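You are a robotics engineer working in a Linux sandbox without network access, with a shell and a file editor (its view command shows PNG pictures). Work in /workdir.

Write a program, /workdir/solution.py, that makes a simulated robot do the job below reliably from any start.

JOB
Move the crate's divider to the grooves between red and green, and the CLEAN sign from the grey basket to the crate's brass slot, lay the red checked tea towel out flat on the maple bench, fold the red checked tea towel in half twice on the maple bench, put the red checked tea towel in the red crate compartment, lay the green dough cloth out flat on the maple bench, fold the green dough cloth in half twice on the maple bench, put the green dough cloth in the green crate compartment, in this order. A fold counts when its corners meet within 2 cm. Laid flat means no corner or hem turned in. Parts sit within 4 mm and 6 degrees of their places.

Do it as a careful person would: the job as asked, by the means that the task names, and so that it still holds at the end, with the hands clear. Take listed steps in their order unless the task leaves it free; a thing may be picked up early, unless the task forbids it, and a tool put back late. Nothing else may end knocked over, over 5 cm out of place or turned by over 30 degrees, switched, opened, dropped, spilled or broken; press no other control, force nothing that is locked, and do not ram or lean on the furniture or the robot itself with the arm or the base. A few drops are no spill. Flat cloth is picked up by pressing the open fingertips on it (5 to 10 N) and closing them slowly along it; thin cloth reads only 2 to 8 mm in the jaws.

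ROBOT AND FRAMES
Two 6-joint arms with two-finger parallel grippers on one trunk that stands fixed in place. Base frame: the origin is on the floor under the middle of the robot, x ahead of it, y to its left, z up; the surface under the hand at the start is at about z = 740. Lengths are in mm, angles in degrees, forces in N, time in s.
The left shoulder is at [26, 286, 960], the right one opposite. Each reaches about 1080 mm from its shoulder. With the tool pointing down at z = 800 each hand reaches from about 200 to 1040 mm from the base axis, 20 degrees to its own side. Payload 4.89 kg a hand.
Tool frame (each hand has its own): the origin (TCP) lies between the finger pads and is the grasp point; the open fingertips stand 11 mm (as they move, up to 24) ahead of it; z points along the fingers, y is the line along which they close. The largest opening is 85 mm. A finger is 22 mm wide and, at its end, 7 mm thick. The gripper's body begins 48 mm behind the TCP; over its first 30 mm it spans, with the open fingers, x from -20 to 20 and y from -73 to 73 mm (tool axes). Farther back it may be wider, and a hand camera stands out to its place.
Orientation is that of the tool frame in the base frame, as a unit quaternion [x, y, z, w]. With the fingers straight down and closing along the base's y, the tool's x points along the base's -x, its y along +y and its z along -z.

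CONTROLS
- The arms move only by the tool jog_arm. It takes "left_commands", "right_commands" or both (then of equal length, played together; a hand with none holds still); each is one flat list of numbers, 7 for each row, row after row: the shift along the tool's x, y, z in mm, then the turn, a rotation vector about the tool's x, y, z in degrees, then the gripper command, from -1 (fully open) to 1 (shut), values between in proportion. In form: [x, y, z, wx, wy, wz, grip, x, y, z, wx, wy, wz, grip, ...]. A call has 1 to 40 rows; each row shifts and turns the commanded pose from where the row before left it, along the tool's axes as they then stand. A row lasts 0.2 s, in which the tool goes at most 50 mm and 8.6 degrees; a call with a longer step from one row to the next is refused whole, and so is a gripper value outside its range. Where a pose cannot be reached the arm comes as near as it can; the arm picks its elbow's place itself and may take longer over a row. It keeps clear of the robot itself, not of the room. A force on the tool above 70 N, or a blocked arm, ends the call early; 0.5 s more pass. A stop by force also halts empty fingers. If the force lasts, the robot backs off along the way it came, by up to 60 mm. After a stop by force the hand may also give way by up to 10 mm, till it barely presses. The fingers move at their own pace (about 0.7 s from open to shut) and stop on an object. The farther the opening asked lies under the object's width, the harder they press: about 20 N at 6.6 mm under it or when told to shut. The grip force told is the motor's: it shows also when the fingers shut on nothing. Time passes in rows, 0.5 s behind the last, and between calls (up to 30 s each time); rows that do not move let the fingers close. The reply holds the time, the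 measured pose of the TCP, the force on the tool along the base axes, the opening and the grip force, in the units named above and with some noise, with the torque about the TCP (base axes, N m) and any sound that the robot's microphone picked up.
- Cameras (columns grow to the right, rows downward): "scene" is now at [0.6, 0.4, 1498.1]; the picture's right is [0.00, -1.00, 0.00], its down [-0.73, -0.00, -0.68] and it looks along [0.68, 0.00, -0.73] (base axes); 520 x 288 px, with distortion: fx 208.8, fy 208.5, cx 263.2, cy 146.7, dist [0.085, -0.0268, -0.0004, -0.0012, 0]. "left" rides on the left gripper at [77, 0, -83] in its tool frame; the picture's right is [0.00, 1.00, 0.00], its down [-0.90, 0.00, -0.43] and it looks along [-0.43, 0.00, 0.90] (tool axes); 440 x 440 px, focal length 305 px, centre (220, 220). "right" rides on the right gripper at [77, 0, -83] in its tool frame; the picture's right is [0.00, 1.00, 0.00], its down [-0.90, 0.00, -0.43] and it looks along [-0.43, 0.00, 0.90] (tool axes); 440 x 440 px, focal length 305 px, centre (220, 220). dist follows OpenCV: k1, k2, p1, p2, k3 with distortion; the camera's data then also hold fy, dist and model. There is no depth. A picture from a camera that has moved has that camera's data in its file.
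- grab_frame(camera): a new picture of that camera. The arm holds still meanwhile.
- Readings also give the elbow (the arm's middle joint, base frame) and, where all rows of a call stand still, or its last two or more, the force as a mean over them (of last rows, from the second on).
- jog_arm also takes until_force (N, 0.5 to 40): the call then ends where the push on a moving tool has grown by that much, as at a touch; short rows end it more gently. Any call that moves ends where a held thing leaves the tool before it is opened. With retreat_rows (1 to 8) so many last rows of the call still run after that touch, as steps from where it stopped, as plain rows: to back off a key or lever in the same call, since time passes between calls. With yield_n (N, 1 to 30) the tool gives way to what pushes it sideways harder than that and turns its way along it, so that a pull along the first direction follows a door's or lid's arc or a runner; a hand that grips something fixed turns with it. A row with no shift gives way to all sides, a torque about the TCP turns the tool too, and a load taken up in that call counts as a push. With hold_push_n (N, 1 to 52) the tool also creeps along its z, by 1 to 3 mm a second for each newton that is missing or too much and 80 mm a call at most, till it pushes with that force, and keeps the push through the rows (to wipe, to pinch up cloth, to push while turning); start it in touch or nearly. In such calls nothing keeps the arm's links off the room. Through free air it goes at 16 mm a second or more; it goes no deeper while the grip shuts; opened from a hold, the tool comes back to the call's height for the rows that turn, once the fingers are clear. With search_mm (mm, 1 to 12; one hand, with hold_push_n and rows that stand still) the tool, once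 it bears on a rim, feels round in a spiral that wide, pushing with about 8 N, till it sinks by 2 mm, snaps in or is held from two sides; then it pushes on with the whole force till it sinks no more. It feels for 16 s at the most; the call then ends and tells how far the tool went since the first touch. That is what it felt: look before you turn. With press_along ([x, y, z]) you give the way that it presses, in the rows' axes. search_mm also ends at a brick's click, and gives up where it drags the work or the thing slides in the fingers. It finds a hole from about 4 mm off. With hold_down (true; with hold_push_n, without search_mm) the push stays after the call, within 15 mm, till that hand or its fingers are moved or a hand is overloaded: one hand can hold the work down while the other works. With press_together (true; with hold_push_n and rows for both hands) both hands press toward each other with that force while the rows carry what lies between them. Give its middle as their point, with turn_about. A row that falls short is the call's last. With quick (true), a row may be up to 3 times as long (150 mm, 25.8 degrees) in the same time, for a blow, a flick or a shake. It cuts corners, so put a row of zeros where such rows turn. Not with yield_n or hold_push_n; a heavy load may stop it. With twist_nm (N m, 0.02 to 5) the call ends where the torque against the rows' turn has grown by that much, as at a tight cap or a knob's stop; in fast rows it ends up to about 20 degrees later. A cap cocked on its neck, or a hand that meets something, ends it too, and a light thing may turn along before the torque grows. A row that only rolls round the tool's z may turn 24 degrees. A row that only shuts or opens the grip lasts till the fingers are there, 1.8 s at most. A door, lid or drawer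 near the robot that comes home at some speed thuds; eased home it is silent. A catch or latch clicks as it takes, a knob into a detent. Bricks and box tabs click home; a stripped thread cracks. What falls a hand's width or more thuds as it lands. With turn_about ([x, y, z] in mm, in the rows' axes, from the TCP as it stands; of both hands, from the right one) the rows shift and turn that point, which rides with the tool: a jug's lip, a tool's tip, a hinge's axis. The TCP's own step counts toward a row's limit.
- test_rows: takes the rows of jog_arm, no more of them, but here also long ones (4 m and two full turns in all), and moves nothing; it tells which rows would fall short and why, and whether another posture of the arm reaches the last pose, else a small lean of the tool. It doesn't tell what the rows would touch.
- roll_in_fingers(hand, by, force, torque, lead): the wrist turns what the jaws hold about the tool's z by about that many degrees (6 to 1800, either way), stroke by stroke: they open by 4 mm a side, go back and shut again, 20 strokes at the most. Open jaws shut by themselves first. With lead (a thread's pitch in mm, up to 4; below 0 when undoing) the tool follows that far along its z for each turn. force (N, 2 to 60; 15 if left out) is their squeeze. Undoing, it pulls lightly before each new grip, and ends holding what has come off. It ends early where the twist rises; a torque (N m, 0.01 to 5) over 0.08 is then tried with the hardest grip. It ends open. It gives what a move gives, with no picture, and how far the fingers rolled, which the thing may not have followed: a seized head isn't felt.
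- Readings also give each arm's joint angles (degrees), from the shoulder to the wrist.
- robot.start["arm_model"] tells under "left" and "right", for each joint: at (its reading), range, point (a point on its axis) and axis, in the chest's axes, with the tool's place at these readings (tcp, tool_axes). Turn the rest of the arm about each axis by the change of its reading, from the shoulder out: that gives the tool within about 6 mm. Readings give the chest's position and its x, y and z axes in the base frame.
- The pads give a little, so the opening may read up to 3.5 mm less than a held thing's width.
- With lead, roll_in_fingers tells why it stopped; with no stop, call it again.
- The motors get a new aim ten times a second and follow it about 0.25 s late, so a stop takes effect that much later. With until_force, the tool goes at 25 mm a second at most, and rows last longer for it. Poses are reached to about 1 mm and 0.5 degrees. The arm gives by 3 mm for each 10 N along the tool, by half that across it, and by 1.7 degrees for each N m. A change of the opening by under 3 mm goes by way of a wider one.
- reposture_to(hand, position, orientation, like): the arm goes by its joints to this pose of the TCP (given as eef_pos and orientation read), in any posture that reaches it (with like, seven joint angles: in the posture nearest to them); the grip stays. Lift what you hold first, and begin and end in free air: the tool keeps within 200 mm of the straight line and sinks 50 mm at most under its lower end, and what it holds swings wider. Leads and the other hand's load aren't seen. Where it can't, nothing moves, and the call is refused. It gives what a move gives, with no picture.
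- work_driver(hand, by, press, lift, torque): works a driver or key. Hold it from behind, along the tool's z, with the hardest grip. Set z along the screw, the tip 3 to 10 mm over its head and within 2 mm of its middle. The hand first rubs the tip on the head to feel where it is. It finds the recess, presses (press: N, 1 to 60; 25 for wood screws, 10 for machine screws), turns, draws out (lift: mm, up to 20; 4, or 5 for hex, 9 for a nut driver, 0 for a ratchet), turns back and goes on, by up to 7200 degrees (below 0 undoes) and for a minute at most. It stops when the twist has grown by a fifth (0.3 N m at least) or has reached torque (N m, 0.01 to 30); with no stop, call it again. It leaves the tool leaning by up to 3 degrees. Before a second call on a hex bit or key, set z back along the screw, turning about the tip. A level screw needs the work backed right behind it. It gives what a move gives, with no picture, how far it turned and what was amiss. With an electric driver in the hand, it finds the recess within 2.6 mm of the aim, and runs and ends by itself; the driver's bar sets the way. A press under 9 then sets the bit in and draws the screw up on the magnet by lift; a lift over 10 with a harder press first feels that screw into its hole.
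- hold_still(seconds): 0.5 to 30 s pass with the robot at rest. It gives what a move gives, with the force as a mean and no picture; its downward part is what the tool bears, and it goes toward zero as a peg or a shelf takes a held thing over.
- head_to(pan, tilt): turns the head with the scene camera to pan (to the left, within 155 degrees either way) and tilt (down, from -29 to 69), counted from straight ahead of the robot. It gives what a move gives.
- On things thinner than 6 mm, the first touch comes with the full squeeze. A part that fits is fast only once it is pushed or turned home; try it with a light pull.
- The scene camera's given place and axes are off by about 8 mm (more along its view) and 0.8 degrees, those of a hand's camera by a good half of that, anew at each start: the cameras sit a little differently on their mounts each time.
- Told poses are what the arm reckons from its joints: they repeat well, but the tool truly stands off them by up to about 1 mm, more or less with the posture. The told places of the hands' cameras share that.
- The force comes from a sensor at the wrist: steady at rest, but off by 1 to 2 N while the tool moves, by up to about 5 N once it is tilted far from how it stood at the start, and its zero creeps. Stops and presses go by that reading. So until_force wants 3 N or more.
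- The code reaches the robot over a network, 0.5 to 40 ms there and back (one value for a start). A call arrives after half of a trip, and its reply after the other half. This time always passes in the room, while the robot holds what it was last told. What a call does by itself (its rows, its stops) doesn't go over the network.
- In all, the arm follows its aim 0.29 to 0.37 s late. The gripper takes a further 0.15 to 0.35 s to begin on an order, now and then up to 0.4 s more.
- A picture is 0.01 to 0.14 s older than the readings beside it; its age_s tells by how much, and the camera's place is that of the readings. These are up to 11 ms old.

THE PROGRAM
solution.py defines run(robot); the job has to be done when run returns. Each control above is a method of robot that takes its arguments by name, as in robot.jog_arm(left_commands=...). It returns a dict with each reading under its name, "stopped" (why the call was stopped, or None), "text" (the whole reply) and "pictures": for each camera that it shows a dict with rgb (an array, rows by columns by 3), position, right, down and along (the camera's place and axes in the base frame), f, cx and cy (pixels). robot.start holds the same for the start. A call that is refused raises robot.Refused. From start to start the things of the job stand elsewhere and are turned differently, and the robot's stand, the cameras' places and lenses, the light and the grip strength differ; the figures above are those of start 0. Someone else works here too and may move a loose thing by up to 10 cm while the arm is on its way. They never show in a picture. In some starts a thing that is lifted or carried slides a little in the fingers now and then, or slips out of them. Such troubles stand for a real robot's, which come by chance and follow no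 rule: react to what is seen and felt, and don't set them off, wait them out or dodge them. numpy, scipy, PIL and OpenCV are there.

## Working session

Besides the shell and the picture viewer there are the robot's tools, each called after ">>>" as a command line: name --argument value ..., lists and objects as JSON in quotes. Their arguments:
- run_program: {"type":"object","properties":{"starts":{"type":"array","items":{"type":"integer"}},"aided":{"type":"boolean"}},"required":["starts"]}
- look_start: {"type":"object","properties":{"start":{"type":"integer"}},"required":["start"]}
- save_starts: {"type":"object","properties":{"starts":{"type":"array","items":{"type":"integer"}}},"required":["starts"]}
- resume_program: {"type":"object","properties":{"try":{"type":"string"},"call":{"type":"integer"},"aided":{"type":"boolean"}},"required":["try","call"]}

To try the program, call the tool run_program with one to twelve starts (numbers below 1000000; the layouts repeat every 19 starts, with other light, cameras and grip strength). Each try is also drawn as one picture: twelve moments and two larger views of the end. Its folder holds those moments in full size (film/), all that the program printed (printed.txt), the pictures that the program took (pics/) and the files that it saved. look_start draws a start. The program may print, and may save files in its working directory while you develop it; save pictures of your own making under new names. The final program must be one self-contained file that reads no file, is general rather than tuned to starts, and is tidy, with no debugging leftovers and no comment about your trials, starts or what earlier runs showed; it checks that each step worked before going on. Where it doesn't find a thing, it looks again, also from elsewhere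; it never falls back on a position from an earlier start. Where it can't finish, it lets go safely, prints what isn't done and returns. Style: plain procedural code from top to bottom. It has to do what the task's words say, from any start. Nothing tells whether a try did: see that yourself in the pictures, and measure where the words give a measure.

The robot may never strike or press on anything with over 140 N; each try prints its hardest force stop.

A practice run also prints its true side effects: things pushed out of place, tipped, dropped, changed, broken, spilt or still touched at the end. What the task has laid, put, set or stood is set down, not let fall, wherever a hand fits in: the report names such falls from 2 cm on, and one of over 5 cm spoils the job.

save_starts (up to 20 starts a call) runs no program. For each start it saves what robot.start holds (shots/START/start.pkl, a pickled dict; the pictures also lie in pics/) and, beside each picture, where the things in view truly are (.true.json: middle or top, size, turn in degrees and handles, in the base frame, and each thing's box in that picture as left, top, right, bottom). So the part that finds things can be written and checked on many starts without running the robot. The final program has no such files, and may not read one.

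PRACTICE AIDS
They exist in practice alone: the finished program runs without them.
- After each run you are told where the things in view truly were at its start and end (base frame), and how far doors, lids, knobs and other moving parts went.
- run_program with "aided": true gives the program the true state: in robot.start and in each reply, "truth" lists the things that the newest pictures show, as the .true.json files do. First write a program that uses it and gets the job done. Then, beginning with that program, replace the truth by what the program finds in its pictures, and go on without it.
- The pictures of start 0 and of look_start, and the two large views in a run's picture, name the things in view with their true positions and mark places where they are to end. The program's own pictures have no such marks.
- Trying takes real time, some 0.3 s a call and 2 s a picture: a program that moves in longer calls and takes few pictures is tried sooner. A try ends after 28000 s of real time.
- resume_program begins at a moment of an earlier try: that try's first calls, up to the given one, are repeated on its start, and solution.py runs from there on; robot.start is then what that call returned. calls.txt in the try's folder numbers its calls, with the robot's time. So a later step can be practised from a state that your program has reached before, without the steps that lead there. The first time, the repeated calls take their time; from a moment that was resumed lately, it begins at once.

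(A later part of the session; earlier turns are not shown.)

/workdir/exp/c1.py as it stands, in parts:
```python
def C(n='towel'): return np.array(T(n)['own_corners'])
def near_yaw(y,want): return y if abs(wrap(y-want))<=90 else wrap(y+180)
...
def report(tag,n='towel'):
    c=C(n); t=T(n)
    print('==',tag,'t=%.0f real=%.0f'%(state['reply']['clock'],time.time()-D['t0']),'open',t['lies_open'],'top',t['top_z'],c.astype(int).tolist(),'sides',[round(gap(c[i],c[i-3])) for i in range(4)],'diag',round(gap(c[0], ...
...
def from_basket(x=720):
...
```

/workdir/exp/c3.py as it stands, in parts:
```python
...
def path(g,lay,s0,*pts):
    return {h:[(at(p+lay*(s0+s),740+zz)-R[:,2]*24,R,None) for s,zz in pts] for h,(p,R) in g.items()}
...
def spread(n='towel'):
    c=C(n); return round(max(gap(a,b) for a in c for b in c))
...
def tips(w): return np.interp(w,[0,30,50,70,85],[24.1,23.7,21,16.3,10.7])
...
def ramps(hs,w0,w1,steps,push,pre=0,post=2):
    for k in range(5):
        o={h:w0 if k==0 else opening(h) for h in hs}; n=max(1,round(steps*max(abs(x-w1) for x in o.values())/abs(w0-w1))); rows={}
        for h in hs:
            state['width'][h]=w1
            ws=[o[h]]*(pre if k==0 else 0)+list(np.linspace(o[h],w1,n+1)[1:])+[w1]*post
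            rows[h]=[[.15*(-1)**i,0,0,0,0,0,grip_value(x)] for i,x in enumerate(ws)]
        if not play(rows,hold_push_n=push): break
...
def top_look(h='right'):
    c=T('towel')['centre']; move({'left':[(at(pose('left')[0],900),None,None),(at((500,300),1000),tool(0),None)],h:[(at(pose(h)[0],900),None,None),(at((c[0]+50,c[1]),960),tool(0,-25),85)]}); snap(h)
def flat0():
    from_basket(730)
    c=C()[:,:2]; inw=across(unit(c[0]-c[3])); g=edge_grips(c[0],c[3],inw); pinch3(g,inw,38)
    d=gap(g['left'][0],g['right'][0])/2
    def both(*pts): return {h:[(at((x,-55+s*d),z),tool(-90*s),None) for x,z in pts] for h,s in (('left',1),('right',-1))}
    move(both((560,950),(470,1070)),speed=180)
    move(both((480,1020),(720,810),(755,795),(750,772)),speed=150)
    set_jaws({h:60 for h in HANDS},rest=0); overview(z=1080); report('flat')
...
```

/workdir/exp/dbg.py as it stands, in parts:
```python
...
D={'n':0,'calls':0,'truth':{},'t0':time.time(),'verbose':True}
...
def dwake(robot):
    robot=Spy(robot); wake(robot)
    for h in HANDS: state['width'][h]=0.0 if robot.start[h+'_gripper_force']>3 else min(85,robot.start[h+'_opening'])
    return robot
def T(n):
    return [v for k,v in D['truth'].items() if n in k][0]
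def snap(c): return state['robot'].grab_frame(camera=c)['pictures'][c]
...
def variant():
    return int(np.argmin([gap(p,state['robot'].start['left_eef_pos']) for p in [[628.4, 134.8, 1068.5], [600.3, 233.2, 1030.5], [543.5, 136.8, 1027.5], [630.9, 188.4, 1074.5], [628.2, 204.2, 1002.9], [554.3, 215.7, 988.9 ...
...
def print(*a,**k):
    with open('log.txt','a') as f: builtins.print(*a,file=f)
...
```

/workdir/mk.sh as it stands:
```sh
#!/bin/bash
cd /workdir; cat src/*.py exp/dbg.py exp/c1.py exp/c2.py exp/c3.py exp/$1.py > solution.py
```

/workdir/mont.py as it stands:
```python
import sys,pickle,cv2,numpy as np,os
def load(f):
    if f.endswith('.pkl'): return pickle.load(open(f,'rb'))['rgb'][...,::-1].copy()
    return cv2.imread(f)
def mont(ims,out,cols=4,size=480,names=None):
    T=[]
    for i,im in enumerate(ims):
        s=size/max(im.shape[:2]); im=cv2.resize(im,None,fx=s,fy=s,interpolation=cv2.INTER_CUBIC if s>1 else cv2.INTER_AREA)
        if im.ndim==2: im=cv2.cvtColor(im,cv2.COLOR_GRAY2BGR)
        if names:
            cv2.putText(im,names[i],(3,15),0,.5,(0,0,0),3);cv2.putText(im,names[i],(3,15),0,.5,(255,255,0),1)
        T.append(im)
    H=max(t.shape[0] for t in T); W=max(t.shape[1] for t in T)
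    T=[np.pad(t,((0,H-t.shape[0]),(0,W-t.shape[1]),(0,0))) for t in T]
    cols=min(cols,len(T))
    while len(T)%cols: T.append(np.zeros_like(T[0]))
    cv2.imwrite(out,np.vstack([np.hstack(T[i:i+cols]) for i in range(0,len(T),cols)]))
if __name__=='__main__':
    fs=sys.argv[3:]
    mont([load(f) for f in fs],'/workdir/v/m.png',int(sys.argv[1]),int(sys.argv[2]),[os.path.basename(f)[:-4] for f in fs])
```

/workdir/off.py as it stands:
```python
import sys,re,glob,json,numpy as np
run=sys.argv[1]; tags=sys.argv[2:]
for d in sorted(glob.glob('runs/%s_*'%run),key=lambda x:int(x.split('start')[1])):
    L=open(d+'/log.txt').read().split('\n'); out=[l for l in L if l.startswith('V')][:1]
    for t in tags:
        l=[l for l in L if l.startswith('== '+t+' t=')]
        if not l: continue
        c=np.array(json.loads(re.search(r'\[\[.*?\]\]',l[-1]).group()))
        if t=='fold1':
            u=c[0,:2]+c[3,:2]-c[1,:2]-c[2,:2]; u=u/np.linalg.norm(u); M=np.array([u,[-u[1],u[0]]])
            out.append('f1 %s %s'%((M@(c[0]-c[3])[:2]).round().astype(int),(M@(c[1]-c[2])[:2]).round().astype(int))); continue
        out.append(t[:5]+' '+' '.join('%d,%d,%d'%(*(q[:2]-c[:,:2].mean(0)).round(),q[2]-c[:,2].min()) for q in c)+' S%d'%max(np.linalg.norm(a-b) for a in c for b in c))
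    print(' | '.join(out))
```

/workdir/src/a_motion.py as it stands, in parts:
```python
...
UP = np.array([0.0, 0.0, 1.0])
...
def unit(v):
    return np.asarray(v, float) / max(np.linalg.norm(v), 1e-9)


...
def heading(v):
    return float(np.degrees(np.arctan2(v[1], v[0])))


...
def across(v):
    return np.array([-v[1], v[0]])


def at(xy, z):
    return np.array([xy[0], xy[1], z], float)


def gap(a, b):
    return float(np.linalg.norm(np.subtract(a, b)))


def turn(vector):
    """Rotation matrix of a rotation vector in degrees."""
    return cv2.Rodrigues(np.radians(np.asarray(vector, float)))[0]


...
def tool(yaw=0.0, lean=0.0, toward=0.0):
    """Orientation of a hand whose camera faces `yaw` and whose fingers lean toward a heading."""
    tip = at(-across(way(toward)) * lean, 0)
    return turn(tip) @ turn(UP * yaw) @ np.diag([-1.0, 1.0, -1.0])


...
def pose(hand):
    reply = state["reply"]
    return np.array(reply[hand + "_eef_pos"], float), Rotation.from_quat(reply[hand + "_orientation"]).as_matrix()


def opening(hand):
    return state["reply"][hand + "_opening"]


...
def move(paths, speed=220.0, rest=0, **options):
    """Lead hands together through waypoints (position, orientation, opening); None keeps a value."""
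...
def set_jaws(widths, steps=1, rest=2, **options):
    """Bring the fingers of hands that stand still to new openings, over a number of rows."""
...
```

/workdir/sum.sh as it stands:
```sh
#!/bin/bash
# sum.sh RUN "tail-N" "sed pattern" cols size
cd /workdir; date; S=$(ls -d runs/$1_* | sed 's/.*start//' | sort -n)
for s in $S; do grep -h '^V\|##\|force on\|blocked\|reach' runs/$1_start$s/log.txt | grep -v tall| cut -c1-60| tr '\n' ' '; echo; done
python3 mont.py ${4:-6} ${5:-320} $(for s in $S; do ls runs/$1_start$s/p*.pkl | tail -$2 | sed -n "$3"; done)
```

View /workdir/v/m.png

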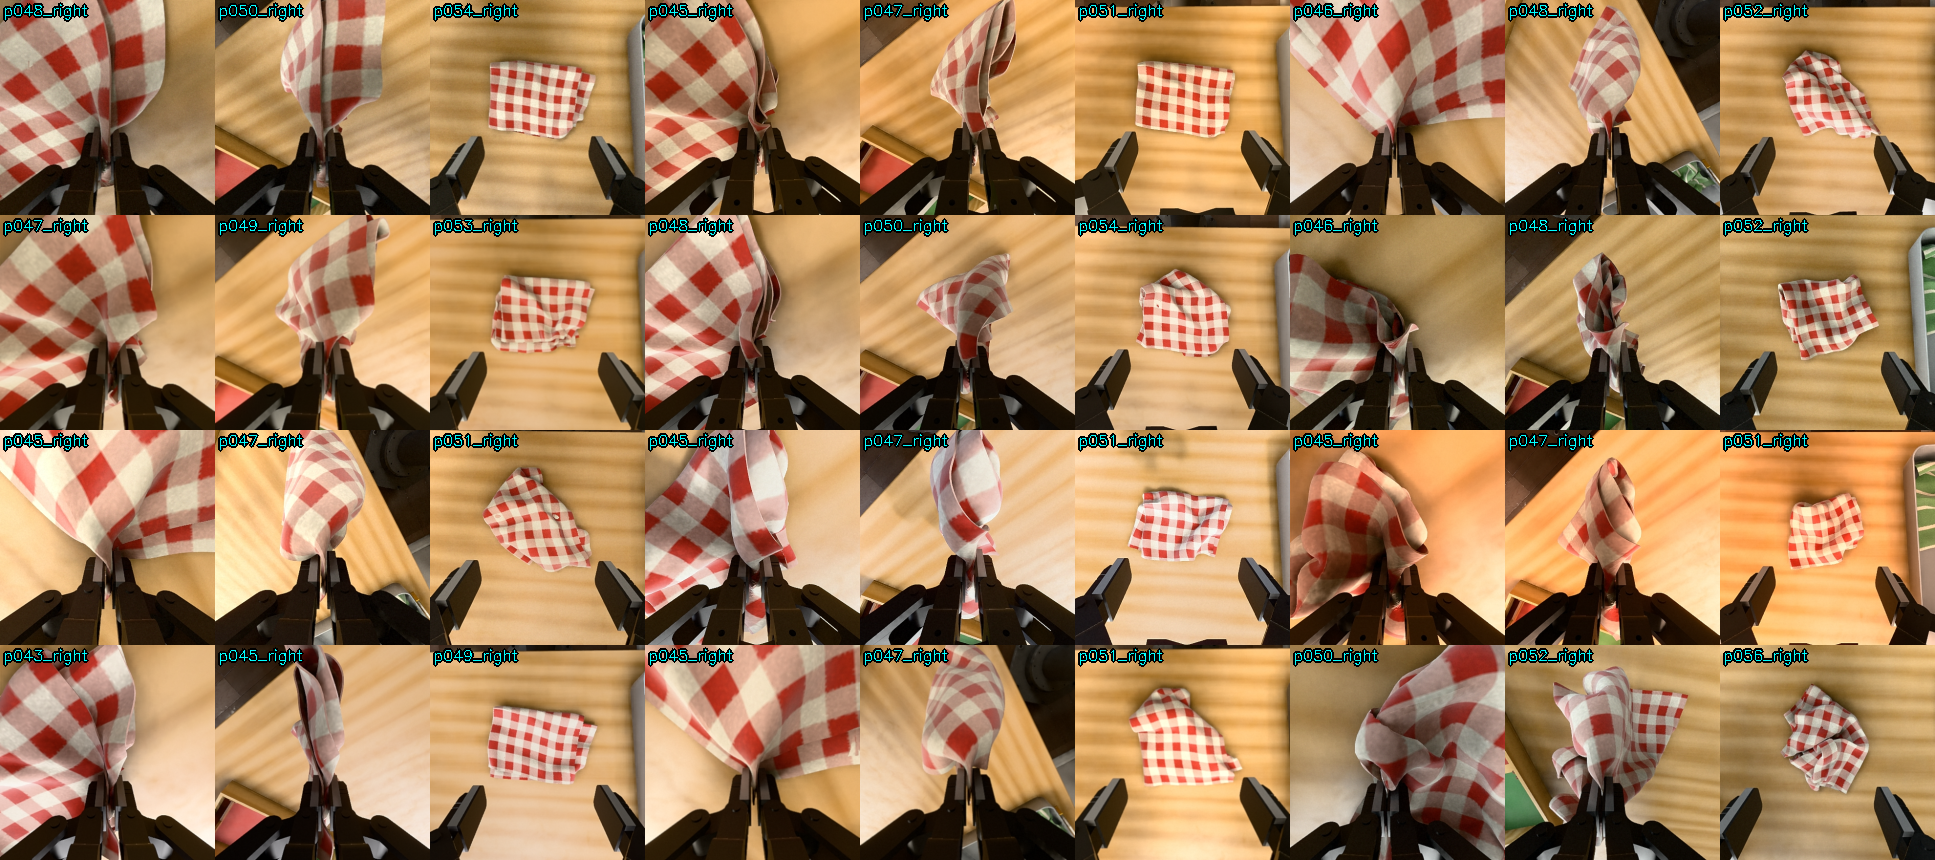

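```bash
cd /workdir
python3 off.py 024 held fold2 | grep 'w2 62' | sed 's/w2.*off ..//'; grep -h '== pinched' runs/025*/log.txt | sed 's/.*sides//' | tr '\n' ' '; grep -h '== flat' runs/026_start{0,114,171,190,57}/log.txt | cut -c20-160; grep -h -A3 '== flat' runs/026_start0/log.txt | cut -c1-200
```

```text
V 0  | held 14,8,0 2,5,0 -17,-13,0 1,-1,5 S37 | fold2 14,8,0 2,5,0 -17,-13,0 1,-1,5 S37
V 1  | held 9,8,1 0,4,1 -6,-8,0 -2,-5,3 S21 | fold2 8,8,1 0,4,1 -6,-8,0 -2,-5,3 S21
V 3  | held 5,-2,0 7,12,0 -5,-2,0 -8,-8,4 S25 | fold2 5,-2,0 7,12,0 -5,-2,0 -8,-8,4 S25
V 4  | held 6,-2,1 6,10,0 -4,-9,0 -7,0,8 S21 | fold2 6,-2,1 6,10,0 -4,-8,0 -7,0,7 S21
V 6  | held 14,8,0 -2,4,1 -11,-8,0 -2,-4,2 S29 | fold2 14,8,0 -2,4,1 -10,-8,0 -2,-6,3 S28
V 7  | held 13,5,1 -2,8,1 -8,-6,0 -3,-6,5 S23 | fold2 13,5,1 -2,8,1 -8,-6,0 -2,-6,5 S23
V 9  | held 12,12,0 3,0,0 -16,-12,0 1,0,9 S36 | fold2 11,12,0 3,0,0 -14,-12,0 1,0,9 S34
V 10  | held 15,6,0 -2,5,0 -13,-13,0 1,2,6 S33 | fold2 15,6,0 -2,5,0 -13,-14,0 1,2,6 S34
 [199, 14, 186, 16] diag 200 186  [199, 10, 187, 15] diag 199 187  [193, 15, 179, 11] diag 189 183  [196, 11, 185, 12] diag 195 186  [198, 13, 186, 15] diag 198 187  [199, 15, 187, 15] diag 199 188  [198, 15, 183, 15] diag 195 187  [34, 119, 200, 113] diag 99 124  [193, 11, 182, 11] diag 192 183  [199, 12, 188, 15] diag 201 187  [198, 15, 185, 15] diag 197 186  [198, 10, 188, 14] diag 201 185 37 open 0.99 top 756.0 [[789, 153, 741], [499, 136, 741], [520, -280, 744], [793, -264, 743]] sides [290, 417, 273, 417] diag 510 496
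68 open 0.99 top 750.0 [[791, 153, 741], [501, 150, 741], [504, -268, 743], [791, -264, 742]] sides [290, 418, 287, 417] diag 510 505
38 open 0.99 top 751.0 [[787, 154, 741], [497, 150, 741], [503, -267, 745], [792, -260, 742]] sides [290, 417, 289, 414] diag 508 505
30 open 1.0 top 751.0 [[791, 155, 741], [500, 153, 741], [503, -265, 744], [788, -263, 742]] sides [291, 418, 285, 418] diag 509 506
69 open 0.99 top 752.0 [[789, 154, 741], [498, 144, 741], [504, -268, 745], [791, -263, 742]] sides [291, 412, 287, 417] diag 509 501
== flat t=54 real=137 open 0.99 top 756.0 [[789, 153, 741], [499, 136, 741], [520, -280, 744], [793, -264, 743]] sides [290, 417, 273, 417] diag 510 496
## 4.4 2.4
== fold1 t=83 real=210 open 0.56 top 764.0 [[833, -100, 741], [613, 96, 744], [593, 116, 741], [814, -70, 741]] sides [295, 28, 289, 36] diag 323 261
  #37 jog 23r 16s t=94 l [702.1, -7.4, 760.0] F[0.1, 0.2, -1.0] o66.8 g0.0 r [593.7, -131.2, 759.5] F[-0.5, 0.1, 4.6] o65.2 g1.7 stopped in row 11 (left hand): the held thing left the tool; the comma 
```

```bash
cd /workdir && cat >> exp/c3.py <<'E'
def gfold2(g,lay0,dest,rot,L,two,push,tag,t0=25,t1=45,drag=60,stretch=0):
    w1=85 if two else 38
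    move({h:[(at((pose(h)[0][:2]+q)/2,930),tool(0),w1),(at(q,860),R,None),(at(q,(754 if two else 748)+tips(w1)),R,None)] for h,(q,R) in g.items()})
    if two:
        ramps(g,85,22,14,push,pre=7)
        move({h:[(at(p,778),R,None),(at(p,779),R,two),(at(p,778),R,two),(at(p,779),R,two),(at(p,747+tips(two)),R,two)] for h,(p,R) in g.items()})
        ramps(g,two,0,int(two/4.5),push,pre=6,post=4)
    else: ramps(g,38,0,5,7,pre=4,post=4)
    m=np.mean([p for p,R in g.values()],0)
    def P(*pts):
        out={h:[] for h in g}
        for k,s,zz,tl in pts:
            Q=turn(UP*rot*k); lay=Q[:2,:2]@lay0
            for h,(p,R0) in g.items():
                R=turn(at(across(lay)*tl,0))@Q@R0
                out[h].append((at(m+(dest-m)*k+Q[:2,:2]@(p-m+unit(p-m)*stretch/2)+lay*s,740+zz)-R[:,2]*24,R,None))
        return out
    S=-L-drag; lay=turn(UP*rot)[:2,:2]@lay0; H=18 if two else 12
    move(P((0,0,L*.5,0),(0,0,L+20,0),(.5,S/2,L+25,t0/2),(1,S,L+15,t0)),speed=150,rest=4); print('##',opening('left'),opening('right'))
    move(P((1,S+25,L-25,t0),(1,S+55,L-55,(t0+t1)/2),(1,10-drag,H+8,t1),(1,30-drag,H,t1),(1,0,H,t1)),speed=120)
    if t1: move({h:[(pose(h)[0]+UP*8,None,30),(pose(h)[0]+UP*9,None,30),(pose(h)[0]+UP*10,None,30),(pose(h)[0]+UP*10-pose(h)[1][:,2]*30+at(lay*45,0),None,30),(at(pose(h)[0][:2]+lay*65,860),turn(UP*rot)@g[h][1],30)] for h in g},speed=100)
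    else: set_jaws({h:45 for h in g},rest=1)
    top_look(); report(tag); return lay
def packet():
    c=C()[:,:2].mean(0); q=np.array(T('towel')['corners'])[:,:2]; k=int(np.argmin([gap(c,x) for x in q]))
    a,b=sorted([q[k-1],q[k-3]],key=lambda x:gap(x,c)); ey=unit(b-q[k]+q[k-2]-a); ex=across(ey)*np.sign(across(ey)@(a-c))
    return c,ex,ey   # ex: C->M, ey: C->M13
def carry(edge,out,tw,off,L,tag,h='right',push=5):
    p=edge-out*(tw/2+off); R=tool(near_yaw(heading(out)+90,10)); g={h:(p,R)}; L=L-tw-off
    move({h:[(at(p,830),R,tw),(at(p,760+tips(tw)),R,tw)]})
    ramps(g,tw,0,int(tw/4),push,pre=8,post=4); snap(h); s=spread()
    move(path(g,out,-L,(L-20,L*.4),(L*.5,L),(0,L+40)),speed=120,rest=3); snap(h); print('##',opening(h),s,spread())
    move(path(g,out,-L,(25,L-10),(55,L-45),(L-5,40),(L+10,25),(L+5,12)),speed=110)
    move({h:[(pose(h)[0]+at(out*k*3,1),None,k*12) for k in range(1,6)]},rest=2)
    top_look(); report(tag); print('## MOVED',spread())
E
cat > exp/e19.py <<'E'
def run(robot):
    robot=dwake(robot); D['verbose']=False; v=variant()
    t1=(0,45)[v%2]; drag=(70,150)[v//2%2]; st=(0,4,8)[v//4]
    print('V',v,'t',t1,'drag',drag,'st',st,'kind',v%3)
    flat0()
    c=C()[:,:2]; a=(c[1]+c[2])/2; b=(c[0]+c[3])/2; e=unit(b-a); lay=-across(e)
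    g={'left':(a+e*14,tool(heading(e))),'right':(b-e*14,tool(heading(e)))}
    gfold2(g,lay,np.array([580,-190.]),-45,192,0,7,'fold1',t1/2,t1,drag,st)
    c=C()[:,:2]; lay=unit(c[1]+c[2]-c[0]-c[3]); e=across(lay); a=c.mean(0)-lay*3
    g={'left':(a+e*20,tool(heading(e))),'right':(a+e*187,tool(heading(-e)))}
    gfold2(g,lay,np.array([560,-60.]),45,105,62,4.5,'fold2',stretch=st/2); print('## FOLD2',spread())
    for k in (0,1):
        c,ex,ey=packet(); M=c+ex*146
        if v%3==0: carry(M,unit(ex*149-ey*210),85,-2,255,'t%d'%k)
        elif v%3==1: carry(M+ey*60,ex,80,-6,175,'t%d'%k)
        else: carry(c+ex*95,-ey,85,-6,215,'t%d'%k)
E
./mk.sh e19
```

```text
(no output)
```

>>> run_program --starts '[0,19,38,57,76,95,114,133,152,171,190]' --aided true

```text
start 0: the program ran to its end; ended at 174 s after 61 calls; force stops 0; side effects: none; picture: runs/027_start0/film.png
truly, at the start (base frame, mm): linen crate middle [734.0, -473.0, 765.0], turned 109.0 degrees; crate divider middle [576.0, -529.0, 779.0], turned 109.0 degrees; clean sign middle [436.0, 289.0, 781.0], turned -86.0 degrees; red checked tea towel middle [717.0, 308.0, 759.0], its own corners [[808.0, 422.0, 746.0], [613.0, 412.0, 768.0], [653.0, 195.0, 747.0], [811.0, 207.0, 749.0]], 32% lying open; maple bench top [810.0, -10.0, 740.0], turned 90.0 degrees; red crate compartment top [641.0, -506.0, 746.0], turned 109.0 degrees; green dough cloth middle [545.0, 298.0, 758.0], its own corners [[617.0, 385.0, 767.0], [445.0, 386.0, 753.0], [459.0, 193.0, 745.0], [645.0, 208.0, 745.0]], 45% lying open; green crate compartment top [827.0, -440.0, 746.0], turned 109.0 degrees; grey wash basket middle [629.0, 302.0, 767.0], turned -86.0 degrees
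truly, at the end (base frame, mm): linen crate middle [734.0, -473.0, 765.0], turned 109.0 degrees; clean sign middle [436.0, 289.0, 781.0], turned -86.0 degrees; red checked tea towel middle [525.0, -37.0, 754.0], its own corners [[570.0, -71.0, 741.0], [552.0, -64.0, 743.0], [590.0, -63.0, 743.0], [590.0, -67.0, 741.0]], 16% lying open; maple bench top [810.0, -10.0, 740.0], turned 90.0 degrees; green dough cloth middle [547.0, 297.0, 758.0], its own corners [[640.0, 389.0, 745.0], [445.0, 386.0, 753.0], [460.0, 193.0, 745.0], [656.0, 210.0, 745.0]], 49% lying open; grey wash basket middle [629.0, 302.0, 767.0], turned -86.0 degrees

start 19: the program ran to its end; ended at 171 s after 60 calls; force stops 0; side effects: none; picture: runs/027_start19/film.png
truly, at the start (base frame, mm): linen crate middle [734.0, -473.0, 765.0], turned 109.0 degrees; crate divider middle [576.0, -529.0, 779.0], turned 109.0 degrees; clean sign middle [436.0, 289.0, 781.0], turned -86.0 degrees; red checked tea towel middle [717.0, 308.0, 759.0], its own corners [[808.0, 422.0, 746.0], [613.0, 412.0, 768.0], [653.0, 195.0, 747.0], [811.0, 207.0, 749.0]], 32% lying open; maple bench top [810.0, -10.0, 740.0], turned 90.0 degrees; red crate compartment top [641.0, -506.0, 746.0], turned 109.0 degrees; green dough cloth middle [545.0, 298.0, 758.0], its own corners [[617.0, 385.0, 767.0], [445.0, 386.0, 753.0], [459.0, 193.0, 745.0], [645.0, 208.0, 745.0]], 45% lying open; green crate compartment top [827.0, -440.0, 746.0], turned 109.0 degrees; grey wash basket middle [629.0, 302.0, 767.0], turned -86.0 degrees
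truly, at the end (base frame, mm): linen crate middle [733.0, -474.0, 765.0], turned 110.0 degrees; crate divider middle [576.0, -530.0, 779.0], turned 110.0 degrees; clean sign middle [436.0, 289.0, 781.0], turned -86.0 degrees; red checked tea towel middle [527.0, -51.0, 752.0], its own corners [[554.0, 77.0, 741.0], [544.0, 47.0, 742.0], [565.0, 44.0, 748.0], [560.0, 40.0, 741.0]], 24% lying open; maple bench top [810.0, -10.0, 740.0], turned 90.0 degrees; green dough cloth middle [548.0, 296.0, 757.0], its own corners [[641.0, 389.0, 745.0], [445.0, 386.0, 753.0], [459.0, 192.0, 745.0], [660.0, 210.0, 745.0]], 50% lying open; green crate compartment top [827.0, -441.0, 746.0], turned 110.0 degrees; grey wash basket middle [629.0, 302.0, 767.0], turned -86.0 degrees

start 38: the program ran to its end; ended at 171 s after 63 calls; force stops 0; side effects: none; picture: runs/027_start38/film.png
truly, at the start (base frame, mm): linen crate middle [734.0, -473.0, 765.0], turned 109.0 degrees; crate divider middle [576.0, -529.0, 779.0], turned 109.0 degrees; clean sign middle [436.0, 289.0, 781.0], turned -86.0 degrees; red checked tea towel middle [717.0, 308.0, 759.0], its own corners [[808.0, 422.0, 746.0], [613.0, 412.0, 768.0], [653.0, 195.0, 747.0], [811.0, 207.0, 749.0]], 32% lying open; maple bench top [810.0, -10.0, 740.0], turned 90.0 degrees; red crate compartment top [641.0, -506.0, 746.0], turned 109.0 degrees; green dough cloth middle [545.0, 298.0, 758.0], its own corners [[617.0, 385.0, 767.0], [445.0, 386.0, 753.0], [459.0, 193.0, 745.0], [645.0, 208.0, 745.0]], 45% lying open; grey wash basket middle [629.0, 302.0, 767.0], turned -86.0 degrees
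truly, at the end (base frame, mm): linen crate middle [734.0, -473.0, 765.0], turned 109.0 degrees; crate divider middle [576.0, -529.0, 779.0], turned 109.0 degrees; clean sign middle [436.0, 289.0, 781.0], turned -86.0 degrees; red checked tea towel middle [591.0, 42.0, 761.0], its own corners [[673.0, 61.0, 750.0], [638.0, 63.0, 758.0], [634.0, -15.0, 741.0], [642.0, -6.0, 757.0]], 14% lying open; maple bench top [810.0, -10.0, 740.0], turned 90.0 degrees; green dough cloth middle [547.0, 298.0, 758.0], its own corners [[638.0, 391.0, 745.0], [445.0, 386.0, 753.0], [460.0, 193.0, 745.0], [656.0, 210.0, 745.0]], 49% lying open; grey wash basket middle [629.0, 302.0, 767.0], turned -86.0 degrees

start 57: the program ran to its end; ended at 185 s after 62 calls; force stops 0; side effects: none; picture: runs/027_start57/film.png
truly, at the start (base frame, mm): linen crate middle [734.0, -473.0, 765.0], turned 109.0 degrees; crate divider middle [576.0, -529.0, 779.0], turned 109.0 degrees; clean sign middle [436.0, 289.0, 781.0], turned -86.0 degrees; red checked tea towel middle [717.0, 308.0, 759.0], its own corners [[808.0, 422.0, 746.0], [613.0, 412.0, 768.0], [653.0, 195.0, 747.0], [811.0, 207.0, 749.0]], 32% lying open; maple bench top [810.0, -10.0, 740.0], turned 90.0 degrees; red crate compartment top [641.0, -506.0, 746.0], turned 109.0 degrees; green dough cloth middle [545.0, 298.0, 758.0], its own corners [[617.0, 385.0, 767.0], [445.0, 386.0, 753.0], [459.0, 193.0, 745.0], [645.0, 208.0, 745.0]], 45% lying open; green crate compartment top [827.0, -440.0, 746.0], turned 109.0 degrees; grey wash basket middle [629.0, 302.0, 767.0], turned -86.0 degrees
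truly, at the end (base frame, mm): linen crate middle [734.0, -473.0, 765.0], turned 109.0 degrees; clean sign middle [436.0, 289.0, 781.0], turned -86.0 degrees; red checked tea towel middle [518.0, 1.0, 751.0], its own corners [[541.0, 85.0, 741.0], [563.0, 52.0, 742.0], [601.0, 70.0, 742.0], [621.0, -22.0, 741.0]], 24% lying open; maple bench top [810.0, -10.0, 740.0], turned 90.0 degrees; green dough cloth middle [547.0, 297.0, 758.0], its own corners [[638.0, 389.0, 745.0], [445.0, 386.0, 753.0], [460.0, 193.0, 745.0], [656.0, 210.0, 745.0]], 49% lying open; grey wash basket middle [629.0, 302.0, 767.0], turned -86.0 degrees

start 76: the program ran to its end; ended at 154 s after 65 calls; force stops 0; side effects: none; picture: runs/027_start76/film.png
truly, at the start (base frame, mm): linen crate middle [734.0, -473.0, 765.0], turned 109.0 degrees; crate divider middle [576.0, -529.0, 779.0], turned 109.0 degrees; clean sign middle [436.0, 289.0, 781.0], turned -86.0 degrees; red checked tea towel middle [717.0, 308.0, 759.0], its own corners [[808.0, 422.0, 746.0], [613.0, 412.0, 768.0], [653.0, 195.0, 747.0], [811.0, 207.0, 749.0]], 32% lying open; maple bench top [810.0, -10.0, 740.0], turned 90.0 degrees; red crate compartment top [641.0, -506.0, 746.0], turned 109.0 degrees; green dough cloth middle [545.0, 298.0, 758.0], its own corners [[617.0, 385.0, 767.0], [445.0, 386.0, 753.0], [459.0, 193.0, 745.0], [645.0, 208.0, 745.0]], 45% lying open; green crate compartment top [827.0, -440.0, 746.0], turned 109.0 degrees; grey wash basket middle [629.0, 302.0, 767.0], turned -86.0 degrees
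truly, at the end (base frame, mm): linen crate middle [734.0, -473.0, 765.0], turned 109.0 degrees; clean sign middle [436.0, 289.0, 781.0], turned -86.0 degrees; red checked tea towel middle [501.0, -11.0, 753.0], its own corners [[475.0, 20.0, 752.0], [579.0, 82.0, 743.0], [520.0, -7.0, 747.0], [524.0, 9.0, 761.0]], 22% lying open; maple bench top [810.0, -10.0, 740.0], turned 90.0 degrees; green dough cloth middle [547.0, 297.0, 758.0], its own corners [[637.0, 387.0, 745.0], [445.0, 386.0, 753.0], [460.0, 193.0, 745.0], [656.0, 210.0, 745.0]], 48% lying open; green crate compartment top [827.0, -440.0, 746.0], turned 109.0 degrees; grey wash basket middle [629.0, 302.0, 767.0], turned -86.0 degrees

start 95: the program ran to its end; ended at 178 s after 60 calls; force stops 0; side effects: none; picture: runs/027_start95/film.png
truly, at the start (base frame, mm): linen crate middle [734.0, -473.0, 765.0], turned 109.0 degrees; crate divider middle [576.0, -529.0, 779.0], turned 109.0 degrees; clean sign middle [436.0, 290.0, 781.0], turned -86.0 degrees; red checked tea towel middle [717.0, 308.0, 759.0], its own corners [[808.0, 423.0, 746.0], [613.0, 412.0, 768.0], [653.0, 195.0, 747.0], [811.0, 207.0, 749.0]], 32% lying open; maple bench top [810.0, -10.0, 740.0], turned 90.0 degrees; red crate compartment top [641.0, -506.0, 746.0], turned 109.0 degrees; green dough cloth middle [545.0, 298.0, 758.0], its own corners [[617.0, 385.0, 767.0], [445.0, 386.0, 753.0], [459.0, 193.0, 745.0], [645.0, 208.0, 745.0]], 45% lying open; green crate compartment top [828.0, -440.0, 746.0], turned 109.0 degrees; grey wash basket middle [629.0, 302.0, 767.0], turned -86.0 degrees
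truly, at the end (base frame, mm): linen crate middle [733.0, -475.0, 765.0], turned 110.0 degrees; clean sign middle [436.0, 290.0, 781.0], turned -86.0 degrees; red checked tea towel middle [568.0, 5.0, 750.0], its own corners [[656.0, 96.0, 741.0], [576.0, 45.0, 741.0], [613.0, 48.0, 741.0], [659.0, 79.0, 741.0]], 23% lying open; maple bench top [810.0, -10.0, 740.0], turned 90.0 degrees; green dough cloth middle [548.0, 297.0, 758.0], its own corners [[641.0, 390.0, 745.0], [445.0, 386.0, 753.0], [459.0, 193.0, 745.0], [656.0, 209.0, 745.0]], 49% lying open; grey wash basket middle [629.0, 302.0, 767.0], turned -86.0 degrees

start 114: the program ran to its end; ended at 162 s after 59 calls; force stops 0; side effects: none; picture: runs/027_start114/film.png
truly, at the start (base frame, mm): linen crate middle [734.0, -473.0, 765.0], turned 109.0 degrees; crate divider middle [576.0, -529.0, 779.0], turned 109.0 degrees; clean sign middle [436.0, 290.0, 781.0], turned -86.0 degrees; red checked tea towel middle [717.0, 308.0, 759.0], its own corners [[808.0, 423.0, 746.0], [613.0, 412.0, 768.0], [653.0, 195.0, 747.0], [811.0, 207.0, 749.0]], 32% lying open; maple bench top [810.0, -10.0, 740.0], turned 90.0 degrees; red crate compartment top [641.0, -506.0, 746.0], turned 109.0 degrees; green dough cloth middle [545.0, 298.0, 758.0], its own corners [[617.0, 385.0, 767.0], [445.0, 386.0, 753.0], [459.0, 193.0, 745.0], [645.0, 208.0, 745.0]], 45% lying open; green crate compartment top [828.0, -440.0, 746.0], turned 109.0 degrees; grey wash basket middle [629.0, 302.0, 767.0], turned -86.0 degrees
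truly, at the end (base frame, mm): clean sign middle [436.0, 290.0, 781.0], turned -86.0 degrees; red checked tea towel middle [526.0, 66.0, 755.0], its own corners [[564.0, 34.0, 741.0], [574.0, 80.0, 743.0], [529.0, 29.0, 741.0], [569.0, 78.0, 743.0]], 28% lying open; maple bench top [810.0, -10.0, 740.0], turned 90.0 degrees; green dough cloth middle [547.0, 298.0, 758.0], its own corners [[640.0, 390.0, 745.0], [445.0, 386.0, 753.0], [459.0, 193.0, 745.0], [655.0, 211.0, 745.0]], 49% lying open; grey wash basket middle [629.0, 302.0, 767.0], turned -86.0 degrees

start 133: the program ran to its end; ended at 169 s after 61 calls; force stops 0; side effects: none; picture: runs/027_start133/film.png
truly, at the start (base frame, mm): linen crate middle [734.0, -473.0, 765.0], turned 109.0 degrees; crate divider middle [576.0, -529.0, 779.0], turned 109.0 degrees; clean sign middle [436.0, 289.0, 781.0], turned -86.0 degrees; red checked tea towel middle [717.0, 308.0, 759.0], its own corners [[808.0, 422.0, 746.0], [613.0, 412.0, 768.0], [653.0, 195.0, 747.0], [811.0, 207.0, 749.0]], 32% lying open; maple bench top [810.0, -10.0, 740.0], turned 90.0 degrees; red crate compartment top [641.0, -506.0, 746.0], turned 109.0 degrees; green dough cloth middle [545.0, 298.0, 758.0], its own corners [[617.0, 385.0, 767.0], [445.0, 386.0, 753.0], [459.0, 193.0, 745.0], [645.0, 208.0, 745.0]], 45% lying open; green crate compartment top [827.0, -440.0, 746.0], turned 109.0 degrees; grey wash basket middle [629.0, 302.0, 767.0], turned -86.0 degrees
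truly, at the end (base frame, mm): linen crate middle [733.0, -476.0, 765.0], turned 110.0 degrees; clean sign middle [436.0, 289.0, 781.0], turned -86.0 degrees; red checked tea towel middle [516.0, -39.0, 751.0], its own corners [[557.0, 78.0, 741.0], [536.0, 65.0, 742.0], [554.0, 66.0, 741.0], [556.0, 69.0, 741.0]], 23% lying open; maple bench top [810.0, -10.0, 740.0], turned 90.0 degrees; green dough cloth middle [547.0, 297.0, 758.0], its own corners [[636.0, 391.0, 745.0], [445.0, 386.0, 753.0], [460.0, 193.0, 745.0], [656.0, 210.0, 745.0]], 49% lying open; grey wash basket middle [629.0, 302.0, 767.0], turned -86.0 degrees

start 152: the program ran to its end; ended at 162 s after 61 calls; force stops 0; side effects: none; picture: runs/027_start152/film.png
truly, at the start (base frame, mm): linen crate middle [734.0, -473.0, 765.0], turned 109.0 degrees; crate divider middle [576.0, -529.0, 779.0], turned 109.0 degrees; clean sign middle [436.0, 289.0, 781.0], turned -86.0 degrees; red checked tea towel middle [717.0, 308.0, 759.0], its own corners [[808.0, 422.0, 746.0], [613.0, 412.0, 768.0], [653.0, 195.0, 747.0], [811.0, 207.0, 749.0]], 32% lying open; maple bench top [810.0, -10.0, 740.0], turned 90.0 degrees; red crate compartment top [641.0, -506.0, 746.0], turned 109.0 degrees; green dough cloth middle [545.0, 298.0, 758.0], its own corners [[617.0, 385.0, 767.0], [445.0, 386.0, 753.0], [459.0, 193.0, 745.0], [645.0, 208.0, 745.0]], 45% lying open; green crate compartment top [827.0, -440.0, 746.0], turned 109.0 degrees; grey wash basket middle [629.0, 302.0, 767.0], turned -86.0 degrees
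truly, at the end (base frame, mm): clean sign middle [436.0, 289.0, 781.0], turned -86.0 degrees; red checked tea towel middle [577.0, 1.0, 751.0], its own corners [[655.0, 82.0, 741.0], [618.0, 24.0, 741.0], [654.0, 80.0, 741.0], [653.0, 82.0, 742.0]], 23% lying open; maple bench top [810.0, -10.0, 740.0], turned 90.0 degrees; green dough cloth middle [548.0, 298.0, 758.0], its own corners [[642.0, 391.0, 745.0], [445.0, 386.0, 753.0], [460.0, 193.0, 745.0], [657.0, 210.0, 745.0]], 50% lying open; grey wash basket middle [629.0, 302.0, 767.0], turned -86.0 degrees

start 171: the program ran to its end; ended at 162 s after 58 calls; force stops 0; side effects: none; picture: runs/027_start171/film.png
truly, at the start (base frame, mm): linen crate middle [734.0, -473.0, 765.0], turned 109.0 degrees; crate divider middle [576.0, -529.0, 779.0], turned 109.0 degrees; clean sign middle [436.0, 290.0, 781.0], turned -86.0 degrees; red checked tea towel middle [717.0, 308.0, 759.0], its own corners [[808.0, 423.0, 746.0], [613.0, 412.0, 768.0], [653.0, 195.0, 747.0], [811.0, 207.0, 749.0]], 32% lying open; maple bench top [810.0, -10.0, 740.0], turned 90.0 degrees; red crate compartment top [641.0, -506.0, 746.0], turned 109.0 degrees; green dough cloth middle [545.0, 298.0, 758.0], its own corners [[617.0, 385.0, 767.0], [445.0, 386.0, 753.0], [459.0, 193.0, 745.0], [645.0, 208.0, 745.0]], 45% lying open; green crate compartment top [828.0, -440.0, 746.0], turned 109.0 degrees; grey wash basket middle [629.0, 302.0, 767.0], turned -86.0 degrees
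truly, at the end (base frame, mm): linen crate middle [733.0, -479.0, 765.0], turned 111.0 degrees; clean sign middle [436.0, 290.0, 781.0], turned -86.0 degrees; red checked tea towel middle [527.0, 20.0, 748.0], its own corners [[603.0, 132.0, 741.0], [530.0, 49.0, 741.0], [609.0, 108.0, 741.0], [605.0, 116.0, 741.0]], 25% lying open; maple bench top [810.0, -10.0, 740.0], turned 90.0 degrees; green dough cloth middle [547.0, 298.0, 758.0], its own corners [[639.0, 390.0, 745.0], [445.0, 386.0, 753.0], [459.0, 193.0, 745.0], [656.0, 210.0, 745.0]], 49% lying open; grey wash basket middle [629.0, 302.0, 767.0], turned -86.0 degrees

start 190: the program ran to its end; ended at 171 s after 60 calls; force stops 0; side effects: none; picture: runs/027_start190/film.png
truly, at the start (base frame, mm): linen crate middle [734.0, -473.0, 765.0], turned 109.0 degrees; crate divider middle [576.0, -529.0, 779.0], turned 109.0 degrees; clean sign middle [436.0, 290.0, 781.0], turned -86.0 degrees; red checked tea towel middle [717.0, 308.0, 759.0], its own corners [[808.0, 423.0, 746.0], [613.0, 412.0, 768.0], [653.0, 195.0, 747.0], [811.0, 207.0, 749.0]], 32% lying open; maple bench top [810.0, -10.0, 740.0], turned 90.0 degrees; red crate compartment top [641.0, -506.0, 746.0], turned 109.0 degrees; green dough cloth middle [545.0, 298.0, 758.0], its own corners [[617.0, 385.0, 767.0], [445.0, 386.0, 753.0], [459.0, 193.0, 745.0], [645.0, 208.0, 745.0]], 45% lying open; green crate compartment top [828.0, -440.0, 746.0], turned 109.0 degrees; grey wash basket middle [629.0, 302.0, 767.0], turned -86.0 degrees
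truly, at the end (base frame, mm): linen crate middle [734.0, -473.0, 765.0], turned 109.0 degrees; crate divider middle [576.0, -529.0, 779.0], turned 109.0 degrees; clean sign middle [428.0, 278.0, 781.0], turned -83.0 degrees; red checked tea towel middle [579.0, 65.0, 755.0], its own corners [[672.0, 112.0, 741.0], [648.0, 64.0, 749.0], [654.0, 10.0, 753.0], [637.0, 104.0, 741.0]], 19% lying open; maple bench top [810.0, -10.0, 740.0], turned 90.0 degrees; green dough cloth middle [545.0, 270.0, 757.0], its own corners [[630.0, 365.0, 748.0], [431.0, 383.0, 748.0], [461.0, 173.0, 747.0], [659.0, 199.0, 745.0]], 53% lying open; grey wash basket middle [619.0, 303.0, 767.0], turned -83.0 degrees
```

```bash
cd /workdir && ./sum.sh 027 7 '1p;3p;4p;7p' 8 240; python3 off.py 027 fold1 fold2 t0 | sed 's/ t [^|]*/ /'
```

```text
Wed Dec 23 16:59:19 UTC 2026
V 0 t 0 drag 70 st 0 kind 0 ## 2.4 2.4 ## 8.4 7.2 ## FOLD2 31 ## 4.8 33 27 ## MOVED 43 ## 3.2 42 32 ## MOVED 38 
V 1 t 45 drag 70 st 0 kind 1 ## 2.5 2.5 ## 11.2 7.2 ## FOLD2 31 ## 4.5 27 36 ## MOVED 40 ## 4.5 35 33 ## MOVED 37 
V 2 t 0 drag 150 st 0 kind 2 ## 2.4 2.0 ## 6.8 0.0 ## FOLD2 86 ## 0.0 86 86 ## MOVED 86 ## 0.0 86 86 ## MOVED 86 
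V 3 t 45 drag 150 st 0 kind 0 ## 2.4 0.8 ## 5.9 3.2 ## FOLD2 72 ## 4.9 79 104 ## MOVED 93 ## 2.7 98 100 ## MOVED 134 
V 4 t 0 drag 70 st 4 kind 1   #33 jog 18r 1s t=59 l [547.1, 153.3, 833.0] F[-0.1, 0.1, 0 ## 0.0 0.0 ## 8.1 0.0 ## FOLD2 125 ## 0.0 123 123 ## MOVED 123 ## 1.9 136 125 ## MOVED 121 
V 5 t 45 drag 70 st 4 kind 2 ## 1.9 2.4 ## 8.4 3.5 ## FOLD2 42 ## 8.1 20 15 ## MOVED 31 ## 5.9 35 68 ## MOVED 95 
V 6 t 0 drag 150 st 4 kind 0 ## 2.1 2.1 ## 4.5 0.0 ## FOLD2 86 ## 2.8 93 153 ## MOVED 75 ## 0.0 69 68 ## MOVED 68 
V 7 t 45 drag 150 st 4 kind 1 ## 2.4 2.4 ## 4.1 9.7 ## FOLD2 36 ## 5.1 24 20 ## MOVED 25 ## 5.9 16 18 ## MOVED 25 
V 8 t 0 drag 70 st 8 kind 2 ## 2.5 2.5 ## 6.8 4.0 ## FOLD2 25 ## 6.5 18 29 ## MOVED 60 ## 10.8 62 43 ## MOVED 69 
V 9 t 45 drag 70 st 8 kind 0 ## 2.3 2.3 ## 8.4 3.6 ## FOLD2 30 ## 4.0 33 114 ## MOVED 21 ## 4.0 25 148 ## MOVED 111 
V 10 t 0 drag 150 st 8 kind 1 ## 2.4 2.4 ## 6.4 0.0 ## FOLD2 96 ## 6.0 104 104 ## MOVED 104 ## 4.8 104 104 ## MOVED 104 
V 0 | f1 [25 26] [ 8 11] | fold2 14,14,0 -14,6,4 -2,-5,6 2,-15,0 S31 | t0 -24,12,0 -2,-3,0 10,0,1 14,-8,0 S42
V 1 | f1 [25 18] [8 4] | fold2 12,18,0 -14,1,1 3,-9,4 -2,-9,0 S31 | t0 3,26,0 -14,0,0 9,-12,6 2,-14,0 S40
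V 2 | f1 [-12 103] [-8 62] | fold2 26,35,9 -9,37,17 -13,-41,0 -5,-32,16 S85 | t0 26,35,9 -9,37,17 -13,-41,0 -5,-32,16 S85
V 3 | f1 [-25  62] [-20  -5] | fold2 -14,28,0 1,2,4 -14,2,1 27,-31,0 S71 | t0 -8,48,0 -31,-28,0 2,12,1 37,-32,1 S92
V 4 | f1 [-55  48] [-84  66] | fold2 -53,-2,11 58,54,0 -13,-44,14 9,-7,24 S124 | t0 -53,-8,12 50,58,0 -7,-44,11 10,-6,23 S122
V 5 | f1 [ 1 17] [1 5] | fold2 -6,19,0 4,-4,2 8,-20,4 -6,6,0 S41 | t0 -2,16,0 0,-8,0 8,-13,1 -6,5,0 S30
V 6 | f1 [48 32] [39  2] | fold2 42,22,0 -16,28,12 10,-40,0 -36,-10,19 S85 | t0 2,-21,0 22,19,1 -40,-21,2 16,23,2 S74
V 7 | f1 [26 19] [8 5] | fold2 20,9,0 -16,7,0 -3,-3,1 0,-13,0 S36 | t0 7,12,0 -11,-6,0 2,-8,0 2,0,0 S25
V 8 | f1 [ 7 12] [ 6 11] | fold2 9,7,0 -15,8,2 3,-9,0 3,-7,1 S24 | t0 8,21,0 -16,-34,0 4,6,0 4,6,2 S60
V 9 | f1 [16  0] [ 9 10] | fold2 5,4,2 -17,8,1 4,-3,0 8,-8,0 S29 | t0 1,12,2 -12,-5,0 5,-4,0 5,-2,1 S21
V 10 | f1 [28 20] [15 30] | fold2 14,18,0 -4,2,7 -2,-58,13 -8,37,0 S96 | t0 19,40,0 -5,-8,8 1,-62,12 -16,32,0 S104
```

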